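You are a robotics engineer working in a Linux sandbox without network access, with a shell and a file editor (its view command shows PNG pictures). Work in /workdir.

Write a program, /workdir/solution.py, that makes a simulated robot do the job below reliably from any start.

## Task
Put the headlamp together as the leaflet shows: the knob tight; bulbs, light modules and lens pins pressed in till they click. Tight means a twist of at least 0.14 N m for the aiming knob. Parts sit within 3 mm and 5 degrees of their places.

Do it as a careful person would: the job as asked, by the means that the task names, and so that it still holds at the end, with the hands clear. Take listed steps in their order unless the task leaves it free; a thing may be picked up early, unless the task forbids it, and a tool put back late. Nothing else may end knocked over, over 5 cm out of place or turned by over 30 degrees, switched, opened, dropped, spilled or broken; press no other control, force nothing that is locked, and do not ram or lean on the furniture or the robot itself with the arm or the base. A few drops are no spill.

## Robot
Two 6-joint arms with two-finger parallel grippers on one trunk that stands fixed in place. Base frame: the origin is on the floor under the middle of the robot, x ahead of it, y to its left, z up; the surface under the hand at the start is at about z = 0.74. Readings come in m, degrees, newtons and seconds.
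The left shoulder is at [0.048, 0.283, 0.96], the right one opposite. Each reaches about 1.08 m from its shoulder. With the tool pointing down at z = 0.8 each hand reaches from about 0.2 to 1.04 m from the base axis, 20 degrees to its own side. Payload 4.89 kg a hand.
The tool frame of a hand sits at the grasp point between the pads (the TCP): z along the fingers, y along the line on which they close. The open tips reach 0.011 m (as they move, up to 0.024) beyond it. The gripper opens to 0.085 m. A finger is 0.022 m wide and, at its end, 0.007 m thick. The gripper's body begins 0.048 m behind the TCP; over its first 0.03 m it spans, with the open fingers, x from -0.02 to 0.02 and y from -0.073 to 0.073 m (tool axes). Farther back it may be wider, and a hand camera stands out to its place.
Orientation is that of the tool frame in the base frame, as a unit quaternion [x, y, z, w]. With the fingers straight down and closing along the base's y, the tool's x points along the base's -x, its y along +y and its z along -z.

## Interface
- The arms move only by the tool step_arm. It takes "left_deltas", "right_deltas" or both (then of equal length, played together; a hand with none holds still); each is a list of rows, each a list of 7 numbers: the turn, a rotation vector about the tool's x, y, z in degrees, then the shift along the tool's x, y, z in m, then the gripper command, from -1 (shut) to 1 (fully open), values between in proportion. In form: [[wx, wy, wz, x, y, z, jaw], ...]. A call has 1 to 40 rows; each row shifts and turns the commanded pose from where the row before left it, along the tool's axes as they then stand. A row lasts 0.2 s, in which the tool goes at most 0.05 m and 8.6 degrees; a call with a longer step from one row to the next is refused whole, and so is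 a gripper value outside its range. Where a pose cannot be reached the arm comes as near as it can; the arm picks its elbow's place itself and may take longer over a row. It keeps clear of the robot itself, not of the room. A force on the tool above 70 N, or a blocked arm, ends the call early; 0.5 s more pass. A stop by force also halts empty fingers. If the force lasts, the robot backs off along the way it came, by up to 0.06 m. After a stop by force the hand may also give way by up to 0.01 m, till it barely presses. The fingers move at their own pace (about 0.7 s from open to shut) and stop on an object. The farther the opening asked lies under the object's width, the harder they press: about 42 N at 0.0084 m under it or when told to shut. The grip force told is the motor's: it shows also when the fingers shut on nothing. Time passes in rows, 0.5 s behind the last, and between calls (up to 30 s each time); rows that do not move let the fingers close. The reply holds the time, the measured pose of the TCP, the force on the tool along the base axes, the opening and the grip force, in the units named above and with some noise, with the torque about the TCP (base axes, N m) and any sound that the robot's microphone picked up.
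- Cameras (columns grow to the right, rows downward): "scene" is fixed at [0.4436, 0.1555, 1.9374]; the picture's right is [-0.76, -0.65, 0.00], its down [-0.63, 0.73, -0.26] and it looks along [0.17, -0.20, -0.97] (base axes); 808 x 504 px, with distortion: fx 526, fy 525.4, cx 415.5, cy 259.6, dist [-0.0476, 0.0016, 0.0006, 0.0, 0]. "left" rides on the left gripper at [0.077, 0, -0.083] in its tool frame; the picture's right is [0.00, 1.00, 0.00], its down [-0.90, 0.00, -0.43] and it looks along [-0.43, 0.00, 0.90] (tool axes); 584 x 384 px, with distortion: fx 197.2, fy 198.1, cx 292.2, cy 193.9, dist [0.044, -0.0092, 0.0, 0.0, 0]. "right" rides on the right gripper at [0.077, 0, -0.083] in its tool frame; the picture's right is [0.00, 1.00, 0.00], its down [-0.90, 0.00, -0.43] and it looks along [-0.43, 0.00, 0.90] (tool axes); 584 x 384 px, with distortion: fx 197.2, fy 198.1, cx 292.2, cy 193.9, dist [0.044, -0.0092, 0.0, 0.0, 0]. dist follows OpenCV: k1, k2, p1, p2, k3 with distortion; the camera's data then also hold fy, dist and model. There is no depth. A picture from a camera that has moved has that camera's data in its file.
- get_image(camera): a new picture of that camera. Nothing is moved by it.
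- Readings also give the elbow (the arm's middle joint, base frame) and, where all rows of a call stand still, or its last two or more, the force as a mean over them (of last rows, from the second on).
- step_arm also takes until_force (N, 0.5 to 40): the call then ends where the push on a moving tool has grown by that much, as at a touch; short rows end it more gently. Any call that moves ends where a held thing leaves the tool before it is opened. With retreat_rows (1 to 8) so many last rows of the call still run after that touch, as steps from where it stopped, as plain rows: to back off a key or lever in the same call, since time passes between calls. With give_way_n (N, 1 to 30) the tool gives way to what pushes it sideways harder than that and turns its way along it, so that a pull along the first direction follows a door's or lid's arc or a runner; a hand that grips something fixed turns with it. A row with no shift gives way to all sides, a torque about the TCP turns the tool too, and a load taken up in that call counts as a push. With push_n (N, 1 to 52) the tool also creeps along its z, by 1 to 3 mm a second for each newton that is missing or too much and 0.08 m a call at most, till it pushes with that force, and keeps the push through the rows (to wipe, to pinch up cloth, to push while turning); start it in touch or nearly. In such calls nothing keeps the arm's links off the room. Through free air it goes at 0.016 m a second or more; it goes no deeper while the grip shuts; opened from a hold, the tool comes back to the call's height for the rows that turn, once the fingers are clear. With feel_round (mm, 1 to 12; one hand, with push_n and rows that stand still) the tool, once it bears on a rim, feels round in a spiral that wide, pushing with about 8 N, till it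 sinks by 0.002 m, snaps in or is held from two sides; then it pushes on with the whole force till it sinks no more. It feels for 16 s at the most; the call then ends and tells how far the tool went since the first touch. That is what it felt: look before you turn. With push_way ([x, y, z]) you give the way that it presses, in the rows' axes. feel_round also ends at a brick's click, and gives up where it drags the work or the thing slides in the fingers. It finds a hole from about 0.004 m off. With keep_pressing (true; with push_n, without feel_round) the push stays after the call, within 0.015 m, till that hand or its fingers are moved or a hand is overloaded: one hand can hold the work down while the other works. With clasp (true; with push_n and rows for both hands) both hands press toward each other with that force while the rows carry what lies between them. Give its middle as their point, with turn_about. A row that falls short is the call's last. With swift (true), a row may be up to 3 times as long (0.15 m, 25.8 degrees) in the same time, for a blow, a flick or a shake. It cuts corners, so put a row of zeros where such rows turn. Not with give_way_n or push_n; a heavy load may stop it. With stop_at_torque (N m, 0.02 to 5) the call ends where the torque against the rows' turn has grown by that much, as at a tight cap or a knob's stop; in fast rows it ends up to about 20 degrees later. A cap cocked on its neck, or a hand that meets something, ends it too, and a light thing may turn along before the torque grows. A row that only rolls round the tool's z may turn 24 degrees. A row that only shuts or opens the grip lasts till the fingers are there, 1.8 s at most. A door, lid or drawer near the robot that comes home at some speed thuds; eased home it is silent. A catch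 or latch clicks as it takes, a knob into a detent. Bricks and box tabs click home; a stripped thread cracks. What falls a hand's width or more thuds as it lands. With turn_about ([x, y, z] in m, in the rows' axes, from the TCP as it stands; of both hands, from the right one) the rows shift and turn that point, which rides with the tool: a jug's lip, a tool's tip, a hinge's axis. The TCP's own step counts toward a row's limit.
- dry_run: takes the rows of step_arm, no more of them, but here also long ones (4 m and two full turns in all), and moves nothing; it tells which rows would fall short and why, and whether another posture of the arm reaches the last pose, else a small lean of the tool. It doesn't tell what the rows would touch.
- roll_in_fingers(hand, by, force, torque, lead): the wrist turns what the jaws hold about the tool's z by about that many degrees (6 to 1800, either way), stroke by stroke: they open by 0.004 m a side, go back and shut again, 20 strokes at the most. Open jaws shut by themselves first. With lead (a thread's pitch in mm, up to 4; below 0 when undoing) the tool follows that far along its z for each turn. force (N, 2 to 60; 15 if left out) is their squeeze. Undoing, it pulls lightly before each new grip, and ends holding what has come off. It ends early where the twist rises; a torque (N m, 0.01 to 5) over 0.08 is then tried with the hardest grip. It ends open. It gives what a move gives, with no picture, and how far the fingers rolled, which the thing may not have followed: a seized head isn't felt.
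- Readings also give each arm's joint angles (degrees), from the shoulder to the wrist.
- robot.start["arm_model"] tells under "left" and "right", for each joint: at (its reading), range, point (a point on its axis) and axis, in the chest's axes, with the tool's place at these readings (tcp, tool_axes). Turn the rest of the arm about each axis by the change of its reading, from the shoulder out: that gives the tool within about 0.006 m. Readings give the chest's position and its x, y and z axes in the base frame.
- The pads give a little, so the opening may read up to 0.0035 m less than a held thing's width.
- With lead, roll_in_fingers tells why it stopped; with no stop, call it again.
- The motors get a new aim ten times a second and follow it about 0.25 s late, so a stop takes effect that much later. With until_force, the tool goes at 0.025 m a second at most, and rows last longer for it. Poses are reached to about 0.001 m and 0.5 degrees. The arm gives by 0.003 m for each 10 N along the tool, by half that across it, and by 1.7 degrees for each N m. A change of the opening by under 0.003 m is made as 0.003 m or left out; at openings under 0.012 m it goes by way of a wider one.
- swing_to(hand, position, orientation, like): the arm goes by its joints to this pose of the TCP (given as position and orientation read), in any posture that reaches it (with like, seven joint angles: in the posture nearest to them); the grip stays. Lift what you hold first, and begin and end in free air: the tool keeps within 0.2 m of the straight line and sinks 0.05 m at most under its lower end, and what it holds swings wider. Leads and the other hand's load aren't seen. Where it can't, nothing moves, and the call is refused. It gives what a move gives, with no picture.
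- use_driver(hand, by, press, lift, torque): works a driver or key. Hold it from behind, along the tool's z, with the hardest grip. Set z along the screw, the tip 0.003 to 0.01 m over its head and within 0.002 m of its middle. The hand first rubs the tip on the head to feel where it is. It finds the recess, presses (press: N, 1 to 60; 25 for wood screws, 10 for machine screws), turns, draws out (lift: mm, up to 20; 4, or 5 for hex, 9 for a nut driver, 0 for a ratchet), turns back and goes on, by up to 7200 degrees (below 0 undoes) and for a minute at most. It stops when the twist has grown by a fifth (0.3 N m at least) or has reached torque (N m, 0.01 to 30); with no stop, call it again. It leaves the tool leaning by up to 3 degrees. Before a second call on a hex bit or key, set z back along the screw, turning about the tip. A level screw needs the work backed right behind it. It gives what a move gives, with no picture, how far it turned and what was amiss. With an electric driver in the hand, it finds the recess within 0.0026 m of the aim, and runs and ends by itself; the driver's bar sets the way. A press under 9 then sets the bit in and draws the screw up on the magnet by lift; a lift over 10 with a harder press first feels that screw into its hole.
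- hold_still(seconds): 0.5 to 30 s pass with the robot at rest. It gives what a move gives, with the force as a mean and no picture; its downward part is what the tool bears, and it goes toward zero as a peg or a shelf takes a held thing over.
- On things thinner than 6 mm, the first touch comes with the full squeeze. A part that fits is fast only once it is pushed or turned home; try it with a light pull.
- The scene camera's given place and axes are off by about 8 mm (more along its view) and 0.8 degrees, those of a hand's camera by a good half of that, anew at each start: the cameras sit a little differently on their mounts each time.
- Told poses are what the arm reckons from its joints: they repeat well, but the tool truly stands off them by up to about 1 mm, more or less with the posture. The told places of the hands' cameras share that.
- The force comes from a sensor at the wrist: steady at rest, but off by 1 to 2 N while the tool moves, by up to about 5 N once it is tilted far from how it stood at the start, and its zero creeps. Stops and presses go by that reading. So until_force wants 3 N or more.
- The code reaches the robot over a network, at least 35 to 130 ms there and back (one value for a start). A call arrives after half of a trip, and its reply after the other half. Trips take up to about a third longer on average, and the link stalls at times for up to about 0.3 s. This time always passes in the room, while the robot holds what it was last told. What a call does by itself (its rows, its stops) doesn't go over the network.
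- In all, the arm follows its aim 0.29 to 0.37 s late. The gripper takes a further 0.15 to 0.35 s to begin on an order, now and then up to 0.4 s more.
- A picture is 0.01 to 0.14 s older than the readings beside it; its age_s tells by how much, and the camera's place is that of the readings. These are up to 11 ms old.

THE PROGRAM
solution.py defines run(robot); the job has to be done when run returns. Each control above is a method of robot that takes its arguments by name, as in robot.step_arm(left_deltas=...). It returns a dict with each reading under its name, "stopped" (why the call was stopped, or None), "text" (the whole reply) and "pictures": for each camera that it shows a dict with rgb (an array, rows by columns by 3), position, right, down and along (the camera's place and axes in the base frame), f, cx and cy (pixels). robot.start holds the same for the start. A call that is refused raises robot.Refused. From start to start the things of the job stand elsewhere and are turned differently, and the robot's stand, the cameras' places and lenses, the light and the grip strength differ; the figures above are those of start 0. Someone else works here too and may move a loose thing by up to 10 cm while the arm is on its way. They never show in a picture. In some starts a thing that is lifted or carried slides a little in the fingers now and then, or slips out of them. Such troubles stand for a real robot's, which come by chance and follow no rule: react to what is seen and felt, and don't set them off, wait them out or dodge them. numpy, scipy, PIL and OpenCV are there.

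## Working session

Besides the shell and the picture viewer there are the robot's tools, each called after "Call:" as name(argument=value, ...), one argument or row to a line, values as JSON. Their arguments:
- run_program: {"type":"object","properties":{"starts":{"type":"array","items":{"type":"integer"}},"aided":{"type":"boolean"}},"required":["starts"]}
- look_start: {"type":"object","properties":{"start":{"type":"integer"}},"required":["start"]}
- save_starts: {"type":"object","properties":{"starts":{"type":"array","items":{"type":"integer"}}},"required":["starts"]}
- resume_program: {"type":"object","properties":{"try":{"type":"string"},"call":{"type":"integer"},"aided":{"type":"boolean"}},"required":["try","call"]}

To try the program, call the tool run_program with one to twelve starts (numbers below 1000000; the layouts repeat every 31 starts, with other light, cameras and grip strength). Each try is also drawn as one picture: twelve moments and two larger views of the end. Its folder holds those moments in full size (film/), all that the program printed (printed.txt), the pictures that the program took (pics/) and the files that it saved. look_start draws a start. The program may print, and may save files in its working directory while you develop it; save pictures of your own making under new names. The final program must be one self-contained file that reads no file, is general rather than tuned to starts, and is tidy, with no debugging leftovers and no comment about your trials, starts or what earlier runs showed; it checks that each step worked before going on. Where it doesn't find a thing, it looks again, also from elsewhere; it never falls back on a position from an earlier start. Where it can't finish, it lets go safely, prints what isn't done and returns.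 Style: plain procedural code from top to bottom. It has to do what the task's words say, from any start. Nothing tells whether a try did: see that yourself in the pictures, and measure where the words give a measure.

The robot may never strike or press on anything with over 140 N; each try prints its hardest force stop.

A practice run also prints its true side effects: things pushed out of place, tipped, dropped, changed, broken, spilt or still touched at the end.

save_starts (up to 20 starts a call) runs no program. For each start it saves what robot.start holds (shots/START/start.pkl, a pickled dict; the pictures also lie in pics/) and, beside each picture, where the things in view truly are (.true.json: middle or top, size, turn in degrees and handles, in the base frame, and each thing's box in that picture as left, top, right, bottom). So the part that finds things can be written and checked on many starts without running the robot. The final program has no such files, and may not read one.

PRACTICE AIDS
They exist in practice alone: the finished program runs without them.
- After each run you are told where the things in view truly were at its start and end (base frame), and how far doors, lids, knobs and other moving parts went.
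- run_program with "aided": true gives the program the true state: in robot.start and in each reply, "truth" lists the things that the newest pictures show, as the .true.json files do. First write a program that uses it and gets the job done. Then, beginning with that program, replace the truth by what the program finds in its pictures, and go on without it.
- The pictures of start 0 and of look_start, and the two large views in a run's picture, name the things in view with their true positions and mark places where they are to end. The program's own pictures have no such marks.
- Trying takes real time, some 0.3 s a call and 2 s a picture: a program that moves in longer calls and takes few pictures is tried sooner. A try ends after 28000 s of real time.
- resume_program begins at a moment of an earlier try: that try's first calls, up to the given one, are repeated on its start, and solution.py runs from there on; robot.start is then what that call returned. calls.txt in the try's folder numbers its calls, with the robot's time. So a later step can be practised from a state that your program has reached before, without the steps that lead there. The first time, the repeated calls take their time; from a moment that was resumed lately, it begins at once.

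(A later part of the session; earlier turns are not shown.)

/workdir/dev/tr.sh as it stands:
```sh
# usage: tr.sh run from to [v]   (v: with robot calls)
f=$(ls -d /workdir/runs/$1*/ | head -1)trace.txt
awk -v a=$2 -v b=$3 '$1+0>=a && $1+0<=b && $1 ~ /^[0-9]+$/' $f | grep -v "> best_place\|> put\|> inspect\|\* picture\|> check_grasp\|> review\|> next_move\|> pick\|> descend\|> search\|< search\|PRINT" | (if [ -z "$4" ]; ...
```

Call:
run_program(
  starts=[5,6,8,13,14],
  aided=true,
)

```text
start 5: the program ran to its end; ended at 1135 s after 486 calls; force stops 0; side effects: none; picture: runs/018_start5/film.png
truly, at the start (base frame, m): reflector bowl middle [0.552, 0.509, 0.758], turned 137.0 degrees; reflector bowl middle [0.821, 0.336, 0.758], turned -69.0 degrees; reflector bowl middle [0.673, 0.529, 0.758], turned -82.0 degrees; projector lens middle [0.715, 0.222, 0.763], turned -99.0 degrees; amber cover middle [0.474, 0.222, 0.748], turned 130.0 degrees; headlamp mask middle [0.53, 0.07, 0.756], turned -90.0 degrees; polished headlamp lens middle [0.705, -0.255, 0.77], turned -90.0 degrees; white bulb middle [0.651, 0.224, 0.75], turned 44.0 degrees; white bulb middle [0.472, 0.433, 0.748], turned -103.0 degrees; amber bulb middle [0.805, 0.047, 0.748], turned -108.0 degrees; running light module middle [0.449, -0.305, 0.747], turned 174.0 degrees; running light module middle [0.615, 0.068, 0.747], turned -144.0 degrees; running light module middle [0.441, -0.228, 0.747], turned 133.0 degrees; running light module middle [0.447, -0.147, 0.747], turned -97.0 degrees; lens pin middle [0.844, -0.224, 0.748], turned -14.0 degrees; lens pin middle [0.582, -0.129, 0.748], turned -95.0 degrees
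truly, at the end (base frame, m): reflector bowl middle [0.552, 0.509, 0.758], turned 137.0 degrees; reflector bowl middle [0.821, 0.336, 0.758], turned -69.0 degrees; reflector bowl middle [0.673, 0.529, 0.758], turned -82.0 degrees; projector lens middle [0.715, 0.222, 0.763], turned -99.0 degrees; amber cover middle [0.474, 0.222, 0.748], turned 130.0 degrees; headlamp mask middle [0.53, 0.07, 0.756], turned -90.0 degrees; polished headlamp lens middle [0.705, -0.255, 0.77], turned -90.0 degrees; white bulb middle [0.722, 0.07, 0.776], turned -57.0 degrees; white bulb middle [0.722, 0.144, 0.776], turned 151.0 degrees; amber bulb middle [0.722, -0.004, 0.776], turned 171.0 degrees; running light module middle [0.669, 0.044, 0.79], turned 90.0 degrees; running light module middle [0.616, 0.079, 0.747], turned -144.0 degrees; running light module middle [0.669, 0.096, 0.79], turned 90.0 degrees; running light module middle [0.669, 0.148, 0.79], turned 90.0 degrees; lens pin middle [0.844, -0.224, 0.748], turned -14.0 degrees; lens pin middle [0.582, -0.129, 0.748], turned -95.0 degrees
[485] light module: the light module cannot be taken where it lies
[485] light module: the light module cannot be taken where it lies
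[485] light module: the light module cannot be taken where it lies
[485] light module: the light module cannot be taken where it lies
[485] light module: the light module cannot be taken where it lies
[485] light module: the light module cannot be taken where it lies
[485] light module: the light module cannot be taken where it lies
[485] light module: the light module cannot be taken where it lies
[485] light module: the light module cannot be taken where it lies
[485] the light module does not get to its place
[486] not done: light module, bowl, bowl, bowl, projector lens, amber cover, mask, clear lens, l
calls 486 real 1197

start 6: the program ran to its end; ended at 1990 s after 922 calls; force stops 0; side effects: none; picture: runs/018_start6/film.png
truly, at the start (base frame, m): reflector bowl middle [0.625, 0.522, 0.758], turned 21.0 degrees; reflector bowl middle [0.874, 0.447, 0.758], turned -157.0 degrees; reflector bowl middle [0.796, 0.225, 0.758], turned -98.0 degrees; projector lens middle [0.56, 0.079, 0.772], turned 17.0 degrees; amber cover middle [0.668, 0.306, 0.766], turned -151.0 degrees; headlamp mask middle [0.58, 0.07, 0.756], turned -90.0 degrees; polished headlamp lens middle [0.777, -0.277, 0.765], turned -90.0 degrees; white bulb middle [0.685, 0.235, 0.748], turned -131.0 degrees; white bulb middle [0.947, 0.334, 0.748], turned 52.0 degrees; amber bulb middle [0.749, 0.532, 0.748], turned 137.0 degrees; running light module middle [0.652, -0.444, 0.747], turned 129.0 degrees; running light module middle [0.843, -0.043, 0.749], turned 69.0 degrees; running light module middle [0.511, -0.093, 0.747], turned -47.0 degrees; running light module middle [0.787, -0.109, 0.751], turned -37.0 degrees; lens pin middle [0.498, 0.087, 0.748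], turned 29.0 degrees; lens pin middle [0.673, -0.1, 0.746], turned -123.0 degrees
truly, at the end (base frame, m): reflector bowl middle [0.772, 0.069, 0.786], turned 159.0 degrees; projector lens middle [0.772, 0.143, 0.811], turned 97.0 degrees; amber cover middle [0.772, -0.004, 0.805], turned 143.0 degrees; headlamp mask middle [0.755, 0.07, 0.808], turned -90.0 degrees; polished headlamp lens middle [0.755, 0.07, 0.816], turned -90.0 degrees; white bulb middle [0.772, 0.07, 0.776], turned 30.0 degrees; running light module middle [0.719, 0.148, 0.79], turned 90.0 degrees; running light module middle [0.719, -0.008, 0.79], turned 90.0 degrees; running light module middle [0.719, 0.096, 0.79], turned -90.0 degrees; running light module middle [0.719, 0.044, 0.79], turned 90.0 degrees; lens pin middle [0.498, 0.087, 0.748], turned 29.0 degrees; lens pin middle [0.673, -0.1, 0.746], turned -123.0 degrees; lens pin middle [0.831, 0.14, 0.803], turned -180.0 degrees; lens pin middle [0.584, -0.024, 0.748], turned -90.0 degrees; aiming knob middle [0.755, -0.076, 0.8], turned -8.0 degrees
[747] lens pin: the lens pin is not where it was
[755] lens pin: the lens pin is not where it was
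[763] lens pin: the lens pin is not where it was
[771] lens pin: the lens pin is not where it was
[804] lens pin: the lens pin stopped 15.0 mm over its place
[811] lens pin: the lens pin stopped 15.0 mm over its place
[857] lens pin: the lens pin stopped 14.7 mm over its place
[866] lens pin: the lens pin stopped 14.7 mm over its place
[882] lens pin: the lens pin is not where it was
[890] lens pin: the lens pin is not where it was
[898] lens pin: the lens pin is not where it was
[906] lens pin: the lens pin is not where it was
[914] lens pin: the lens pin is not where it was
[922] lens pin: the lens pin is not where it was
, line 1695, in print
    if _L["p"] == 14 or (_tm.time() - _L["t0"] > 4500 and "not done" not in a[0]): raise RuntimeError("too many troubles")
                                                                                   ^^^^^^^^^^^^^^^^^^^^^^^^^^^^^^^^^^^^^^^
RuntimeError: too many troubles

calls 922 real 1931

start 8: the program ran to its end; ended at 158 s after 51 calls; force stops 0; side effects: beam knob is still touched; picture: runs/018_start8/film.png
truly, at the start (base frame, m): reflector bowl middle [0.779, 0.28, 0.758], turned 158.0 degrees; reflector bowl middle [0.685, 0.31, 0.77], turned -90.0 degrees; reflector bowl middle [0.772, -0.005, 0.758], turned -27.0 degrees; projector lens middle [0.594, 0.247, 0.771], turned -117.0 degrees; amber cover middle [0.437, 0.1, 0.767], turned 52.0 degrees; headlamp mask middle [0.48, 0.02, 0.756], turned -90.0 degrees; polished headlamp lens middle [0.655, -0.305, 0.77], turned -90.0 degrees; white bulb middle [0.785, 0.135, 0.748], turned 124.0 degrees; white bulb middle [0.843, 0.359, 0.748], turned 85.0 degrees; amber bulb middle [0.54, 0.485, 0.748], turned 143.0 degrees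; running light module middle [0.436, -0.151, 0.747], turned 79.0 degrees; running light module middle [0.534, -0.403, 0.747], turned 91.0 degrees; running light module middle [0.418, -0.449, 0.747], turned -14.0 degrees; running light module middle [0.386, -0.358, 0.747], turned 125.0 degrees; lens pin middle [0.41, -0.223, 0.748], turned 48.0 degrees; lens pin middle [0.553, -0.494, 0.748], turned -63.0 degrees
truly, at the end (base frame, m): reflector bowl middle [0.779, 0.28, 0.758], turned 158.0 degrees; reflector bowl middle [0.685, 0.31, 0.77], turned -90.0 degrees; reflector bowl middle [0.772, -0.005, 0.758], turned -27.0 degrees; projector lens middle [0.594, 0.247, 0.771], turned -117.0 degrees; amber cover middle [0.437, 0.1, 0.767], turned 52.0 degrees; headlamp mask middle [0.48, 0.02, 0.756], turned -90.0 degrees; polished headlamp lens middle [0.655, -0.305, 0.77], turned -90.0 degrees; white bulb middle [0.785, 0.135, 0.748], turned 124.0 degrees; white bulb middle [0.843, 0.359, 0.748], turned 85.0 degrees; amber bulb middle [0.54, 0.485, 0.748], turned 143.0 degrees; running light module middle [0.436, -0.151, 0.747], turned 79.0 degrees; running light module middle [0.534, -0.403, 0.747], turned 91.0 degrees; running light module middle [0.418, -0.449, 0.747], turned -14.0 degrees; running light module middle [0.386, -0.358, 0.747], turned 125.0 degrees; lens pin middle [0.41, -0.223, 0.748], turned 48.0 degrees; lens pin middle [0.553, -0.494, 0.748], turned -63.0 degrees
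[51] knob: the knob cannot be put anywhere as it is held
[51] knob: the knob cannot be put anywhere as it is held
[51] knob: the knob cannot be put anywhere as it is held
[51] knob: the knob cannot be put anywhere as it is held
[51] knob: the knob cannot be put anywhere as it is held
[51] knob: the knob cannot be put anywhere as it is held
[51] knob: the knob cannot be put anywhere as it is held
[51] knob: the knob cannot be put anywhere as it is held
[51] knob: the knob cannot be put anywhere as it is held
[51] the knob does not get to its place
[51] could not clear the right hand: the knob cannot be put anywhere as it is held
[51] not done: knob, white bulb, white bulb, amber bulb, light module, light module, light modu
calls 51 real 212

start 13: the program ran to its end; ended at 1281 s after 527 calls; force stops 0; side effects: none; picture: runs/018_start13/film.png
truly, at the start (base frame, m): reflector bowl middle [0.681, 0.33, 0.758], turned -3.0 degrees; reflector bowl middle [0.508, 0.299, 0.758], turned 5.0 degrees; reflector bowl middle [0.776, 0.103, 0.758], turned -146.0 degrees; projector lens middle [0.579, 0.095, 0.771], turned 98.0 degrees; amber cover middle [0.437, -0.034, 0.767], turned -158.0 degrees; headlamp mask middle [0.48, -0.13, 0.756], turned -90.0 degrees; polished headlamp lens middle [0.681, -0.548, 0.765], turned -37.0 degrees; white bulb middle [0.415, 0.149, 0.748], turned 56.0 degrees; white bulb middle [0.779, -0.013, 0.748], turned 94.0 degrees; amber bulb middle [0.604, 0.343, 0.748], turned 49.0 degrees; running light module middle [0.495, -0.278, 0.75], turned -11.0 degrees; running light module middle [0.772, -0.275, 0.747], turned -61.0 degrees; running light module middle [0.561, -0.159, 0.747], turned 160.0 degrees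; running light module middle [0.537, -0.313, 0.747], turned 12.0 degrees; lens pin middle [0.439, -0.63, 0.748], turned -83.0 degrees; lens pin middle [0.535, -0.355, 0.748], turned -168.0 degrees
truly, at the end (base frame, m): reflector bowl middle [0.681, 0.33, 0.758], turned -3.0 degrees; reflector bowl middle [0.508, 0.299, 0.758], turned 5.0 degrees; reflector bowl middle [0.776, 0.103, 0.758], turned -146.0 degrees; projector lens middle [0.579, 0.095, 0.771], turned 98.0 degrees; amber cover middle [0.485, 0.096, 0.766], turned -162.0 degrees; headlamp mask middle [0.48, -0.13, 0.756], turned -90.0 degrees; polished headlamp lens middle [0.681, -0.548, 0.765], turned -37.0 degrees; white bulb middle [0.672, -0.056, 0.776], turned 169.0 degrees; white bulb middle [0.672, -0.13, 0.776], turned -143.0 degrees; amber bulb middle [0.672, -0.204, 0.776], turned 169.0 degrees; running light module middle [0.619, -0.104, 0.79], turned 90.0 degrees; running light module middle [0.619, -0.156, 0.79], turned -89.0 degrees; running light module middle [0.561, -0.131, 0.747], turned 160.0 degrees; running light module middle [0.619, -0.052, 0.79], turned -90.0 degrees; lens pin middle [0.439, -0.63, 0.748], turned -83.0 degrees; lens pin middle [0.535, -0.355, 0.748], turned -168.0 degrees
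[526] light module: the mask cannot be taken where it lies
[526] light module: the mask cannot be taken where it lies
[526] light module: the mask cannot be taken where it lies
[526] light module: the mask cannot be taken where it lies
[526] light module: the mask cannot be taken where it lies
[526] light module: the mask cannot be taken where it lies
[526] light module: the mask cannot be taken where it lies
[526] light module: the mask cannot be taken where it lies
[526] light module: the mask cannot be taken where it lies
[526] the light module does not get to its place
[527] not done: light module, bowl, bowl, bowl, projector lens, amber cover, mask, clear lens, l
calls 527 real 1322

start 14: the program ran to its end; ended at 2086 s after 954 calls; force stops 0; side effects: none; picture: runs/018_start14/film.png
truly, at the start (base frame, m): reflector bowl middle [0.871, 0.054, 0.758], turned 69.0 degrees; reflector bowl middle [0.733, 0.368, 0.758], turned 153.0 degrees; reflector bowl middle [0.857, 0.208, 0.758], turned 27.0 degrees; projector lens middle [0.559, 0.078, 0.762], turned 23.0 degrees; amber cover middle [0.513, 0.252, 0.753], turned -23.0 degrees; headlamp mask middle [0.58, -0.08, 0.756], turned -90.0 degrees; polished headlamp lens middle [0.812, -0.433, 0.767], turned -4.0 degrees; white bulb middle [0.959, 0.243, 0.748], turned -177.0 degrees; white bulb middle [0.503, 0.152, 0.748], turned -83.0 degrees; amber bulb middle [0.487, 0.021, 0.748], turned 105.0 degrees; running light module middle [0.483, -0.389, 0.747], turned 113.0 degrees; running light module middle [0.68, -0.208, 0.753], turned 29.0 degrees; running light module middle [0.682, -0.283, 0.747], turned 92.0 degrees; running light module middle [0.521, -0.247, 0.747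], turned -76.0 degrees; lens pin middle [0.512, -0.325, 0.748], turned -114.0 degrees; lens pin middle [0.843, -0.2, 0.748], turned -157.0 degrees
truly, at the end (base frame, m): reflector bowl middle [0.772, -0.08, 0.786], turned 54.0 degrees; projector lens middle [0.772, -0.005, 0.811], turned -30.0 degrees; amber cover middle [0.772, -0.154, 0.805], turned -64.0 degrees; headlamp mask middle [0.755, -0.08, 0.808], turned -90.0 degrees; polished headlamp lens middle [0.756, -0.08, 0.816], turned 90.0 degrees; white bulb middle [0.772, -0.08, 0.776], turned 171.0 degrees; running light module middle [0.719, -0.054, 0.79], turned -90.0 degrees; running light module middle [0.719, -0.106, 0.79], turned -90.0 degrees; running light module middle [0.719, -0.002, 0.791], turned 90.0 degrees; running light module middle [0.719, -0.158, 0.79], turned -90.0 degrees; lens pin middle [0.831, -0.01, 0.803], turned -11.0 degrees; lens pin middle [0.679, -0.01, 0.803], turned 79.0 degrees; lens pin middle [0.831, -0.15, 0.803], turned 11.0 degrees; lens pin middle [0.555, 0.049, 0.755], turned 174.0 degrees; aiming knob middle [0.755, -0.226, 0.8], turned 138.0 degrees; yellow coating block middle [0.57, -0.925, 0.758], turned -78.0 degrees
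[248] light module: the light module is not where it was
[723] lens pin: the lens pin stopped 13.7 mm over its place
[750] lens pin: the fingers shut to 0 mm, not on the lens pin
[881] lens pin: the lens pin stopped 15.1 mm over its place
[887] lens pin: the lens pin stopped 19.7 mm over its place
[953] lens pin: the lens pin cannot be taken where it lies
[953] lens pin: the lens pin cannot be taken where it lies
[953] lens pin: the lens pin cannot be taken where it lies
[953] lens pin: the lens pin cannot be taken where it lies
[953] lens pin: the lens pin cannot be taken where it lies
[953] lens pin: the lens pin cannot be taken where it lies
[953] lens pin: the lens pin cannot be taken where it lies
[953] the lens pin does not get to its place
[954] not done: lens pin
, line 1695, in print
    if _L["p"] == 14 or (_tm.time() - _L["t0"] > 4500 and "not done" not in a[0]): raise RuntimeError("too many troubles")
                                                                                   ^^^^^^^^^^^^^^^^^^^^^^^^^^^^^^^^^^^^^^^
RuntimeError: too many troubles

calls 954 real 2221
```

```bash
cd /workdir
bash dev/tr.sh 018_start6 560 880 | grep -v "best_place\|do_step None" | cut -c1-160
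```

```text
560 < review projector lens#11 [-194.3 8.4 31.3] t0 y4 s0.67 <err [ 1.1 -0.6 -0.7] tilt 0>
560 < next_move projector lens cost 1.4 left g[-5. -0. 13.5] lean -0.0 w58 tool [-197.5 12.2 44.8] t180 y130; targets [0]
566 < descend False -0.5
571 < pick projector lens#11 [-194.1 8.4 31.4] t0 y4 s0.67 <err [ 1.3 -0.6 -12.6] tilt 0>
575 < check_grasp g[-5.3 -0. 13.1] lean -0.8 <err [ 0.5 0.6 -1.2] tilt 0>
577 < descend True -0.5
583 < inspect True projector lens#11 [17. 74. 71.] t0 y0 s0.67 <err [0.4 0.8 0. ] tilt 0>
583 < put True projector lens#11 [17. 74. 71.] t0 y0 s0.67 <err [0.4 0.8 0. ] tilt 0>
583 > do_step amber cover [ 17. -74. 65.5]
587 < review amber cover#12 [-86.7 235.7 25.5] t0 y3 s0.86 <err [ 0.8 -0.4 -0.5] tilt 0>
587 < next_move amber cover cost 1.4 left g[-5. 0. 20.] lean -0.0 w58 tool [-91.2 233.6 45.5] t180 y-155; targets [0]
591 < descend False -0.6
596 < pick amber cover#12 [-86.7 235.8 25.2] t1 y3 s0.86 <err [ 1.8 -0.3 -11.8] tilt 0>
600 < check_grasp g[-5.6 -0.1 20.1] lean -1.9 <err [ 0.5 -0.6 0.1] tilt 1>
602 < descend True 0.9
608 < inspect True amber cover#12 [ 17. -74. 65.5] t0 y0 s0.86 <err [ 0.3 -0.2 0.5] tilt 0>
608 < put True amber cover#12 [ 17. -74. 65.5] t0 y0 s0.86 <err [ 0.3 -0.2 0.5] tilt 0>
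608 > do_step mask [ 0. 0. 69.5]
612 < review mask#13 [-174.7 0. 15.9] t0 y-0 s0.85 <err [ 0.6 -0. -0.1] tilt 0>
612 < next_move mask cost 1.1 left g[-35.5 0. 20. ] lean -0.0 w46.5 tool [-210.2 0.1 35.9] t180 y-90; targets [0]
617 < descend False -0.9
620 < pick mask#13 [-174.9 0.4 16.8] t0 y-0 s0.85 <err [ 0.5 0.4 -11.2] tilt 0>
624 < check_grasp g[-35.4 0.4 19.8] lean 0.4 <err [-0.4 0.3 0.6] tilt 0>
628 < descend True -0.4
635 < inspect True mask#13 [ 0. 0. 69.5] t0 y0 s0.85 <err [ 0.3 -0.2 1.5] tilt 0>
635 < put True mask#13 [ 0. 0. 69.5] t0 y0 s0.85 <err [ 0.3 -0.2 1.5] tilt 0>
635 > do_step clear lens [ 0. 0. 77.]
640 < review clear lens#14 None s0.61 
644 < review clear lens#14 None s0.61 
644 > survey 
672 < review clear lens#14 [ 118.4 -373.6 24.8] t5 y-179 s0.67 <err [ 0.5 0.1 -0.2] tilt 5>
672 < next_move clear lens cost 0.4 right g[-80. -70. 5.1] lean -0.0 w24 tool [ 40.4 -444.9 37.4] t175 y-179; targets [0]
679 < descend False 0.2
684 < pick clear lens#14 [ 118.4 -373.6 24.8] t5 y-179 s0.67 <err [ 0.5 0.1 -12.2] tilt 5>
688 < check_grasp g[-80.4 -69.9 4.8] lean 0.7 <err [ 1.1 -0.3 1.5] tilt 1>
690 < descend True 1.3
696 < inspect True clear lens#14 [ 0. 0. 77.] t0 y0 s0.67 <err [0.3 0.8 1. ] tilt 0>
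696 < put True clear lens#14 [ 0. 0. 77.] t0 y0 s0.67 <err [0.3 0.8 1. ] tilt 0>
696 > do_step lens pin [76. 70. 61.5]
701 < review lens pin#15 [-185.9 -156.3 8. ] t90 y95 s0.64 <err [-103.7 13.6 2. ] tilt 76>
701 < next_move lens pin cost 6.3 right g[-16.1 0. 28.3] lean -30.0 w16 tool [-188.1 -128.1 24. ] t120 y-85; targets [0. 4. 4.1 4.2 4.3]
706 < descend False 0.1
710 < pick lens pin#15 [-185.9 -156.2 7.9] t90 y95 s0.64 <err [-103.8 13.7 1.9] tilt 76>
714 < descend True 0.4
716 < put False lens pin#15 [-205. -220. 19.] t0 y0 s0.64 <err [-122.8 -50.1 13. ] tilt 76>
716 < next_move lens pin cost 1.5 left g[ 5. 0. 30.9] lean -0.0 w16 tool [-205. -215. 49.9] t180 y-90; targets [0]
723 < descend False -0.2
728 < pick lens pin#15 [-204.9 -219.6 19. ] t0 y0 s0.64 <err [ 0.2 1.4 -12. ] tilt 2>
734 < descend True 22.2
738 < put True lens pin#15 [76. 70. 61.5] t0 y0 s0.64 <err [ 0.4 -0.2 -1.5] tilt 1>
738 > do_step lens pin [ 76. -70. 61.5]
744 < review lens pin#16 [ -81.8 -169.9 6.8] t76 y157 s0.67 <err [ 0.4 -0.1 0.8] tilt 76>
744 < next_move lens pin cost 4.8 right g[14.6 0. 25.7] lean 30.0 w16 tool [-101.6 -161.6 27.1] t134 y-23; targets [0. 3.6 3.6 3.6 3.6]
747 ! pick the lens pin is not where it was
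752 < review lens pin#16 [ -81.9 -169.9 6.8] t76 y157 s0.60 <err [0.3 0. 0.8] tilt 76>
752 < next_move lens pin cost 4.8 right g[14.6 0. 25.7] lean 30.0 w16 tool [-101.6 -161.5 27.1] t134 y-23; targets [0. 3.6 3.6 3.6 3.6]
755 ! pick the lens pin is not where it was
760 < review lens pin#17 [-256.8 17.4 8. ] t90 y-151 s0.62 <err [0.6 0.4 0. ] tilt 90>
760 < next_move lens pin cost 5.8 right g[15.3 0. 27. ] lean 30.0 w16 tool [-280.3 4.1 23.3] t120 y29; targets [0. 3.6 3.6 3.6 3.6]
763 ! pick the lens pin is not where it was
768 < review lens pin#17 [-257.1 17. 8. ] t90 y-151 s0.77 <err [ 0.3 0.1 -0. ] tilt 90>
768 < next_move lens pin cost 5.8 right g[15.3 0. 27. ] lean 30.0 w16 tool [-280.8 4. 23.3] t120 y29; targets [0. 3.6 3.6 3.6 3.6]
771 ! pick the lens pin is not where it was
776 < review lens pin#18 [-105.1 -324.4 8. ] t90 y78 s0.62 <err [ -22.9 -154.5 2. ] tilt 76>
776 < next_move lens pin cost 6.3 right g[-18.3 0. 25.3] lean -45.0 w16 tool [ -99.8 -299.6 26.4] t135 y-102; targets [0. 3.6 3.6 3.6 3.6]
783 < descend False 0.0
785 < pick lens pin#18 [-104.9 -324. 7.9] t90 y77 s0.62 <err [ -22.7 -154.1 1.9] tilt 76>
789 < descend True 0.4
791 < put False lens pin#18 [-205. -220. 19.] t0 y0 s0.62 <err [-122.8 -50.1 13. ] tilt 76>
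791 < next_move lens pin cost 1.1 right g[ 5. 0. 30.9] lean -0.0 w16 tool [-200. -220. 49.9] t180 y180; targets [0]
796 < descend False 0.3
798 < pick lens pin#18 [-206.2 -220.3 19. ] t0 y0 s0.62 <err [-124. -50.4 13. ] tilt 76>
802 < descend True 23.0
804 ! put the lens pin stopped 15.0 mm over its place
809 < descend True 15.7
811 ! put the lens pin stopped 15.0 mm over its place
811 > set_down 
816 < descend True -1.2
818 < put False lens pin#18 [-170. -95. 12.4] t50 y180 s0.62 <err [-87.8 74.9 6.4] tilt 76>
822 < review lens pin#18 [-169.2 -94.8 6.8] t76 y179 s0.73 <err [-87. 75.1 0.8] tilt 76>
822 < next_move lens pin cost 4.6 right g[17.7 0. 20.7] lean 60.0 w16 tool [-185. -94.5 29. ] t164 y-1; targets [0. 3.6 3.6 3.6 3.6]
827 < descend False 0.5
830 < pick lens pin#18 [-169.3 -94.7 6.7] t76 y180 s0.73 <err [-87.1 75.1 0.7] tilt 76>
835 < descend True 0.6
837 < put False lens pin#18 [-205. -220. 19.] t0 y0 s0.73 <err [-122.8 -50.1 13. ] tilt 76>
837 < next_move lens pin cost 1.1 right g[ 5. 0. 30.9] lean -0.0 w16 tool [-200. -220. 49.9] t180 y180; targets [0]
843 < descend False -0.6
848 < pick lens pin#18 [-206.1 -219.5 19. ] t0 y0 s0.73 <err [-124. -49.6 13. ] tilt 76>
855 < descend True 15.2
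857 ! put the lens pin stopped 14.7 mm over its place
864 < descend True 15.3
866 ! put the lens pin stopped 14.7 mm over its place
866 > set_down 
873 < descend True -1.5
875 < put False lens pin#18 [-170. -95. 12.4] t50 y180 s0.73 <err [-87.8 74.9 6.4] tilt 76>
879 < review lens pin#17 [-257. 17.3 8. ] t90 y-151 s0.71 <err [ 0.3 0.3 -0. ] tilt 90>
879 < next_move lens pin cost 5.8 right g[15.3 0. 27. ] lean 30.0 w16 tool [-280.7 4.4 23.3] t120 y29; targets [0. 3.6 3.6 3.6 3.6]
```

```bash
cd /workdir; wc -l src/*.py; ls runs | tail -20
```

```text
  202 src/10_shapes.py
   71 src/20_arm.py
  119 src/25_room.py
  160 src/30_motion.py
  166 src/40_views.py
   63 src/42_fit.py
  175 src/43_find.py
  139 src/45_look.py
  240 src/50_plan.py
  235 src/60_skills.py
   29 src/90_main.py
 1599 total
014_start30
014_start9
015_start0
015_start10
015_start12
015_start16
015_start19
015_start2
015_start28
015_start3
015_start4
016_start5
017_start1
017_start5
017_start7
018_start13
018_start14
018_start5
018_start6
018_start8
```

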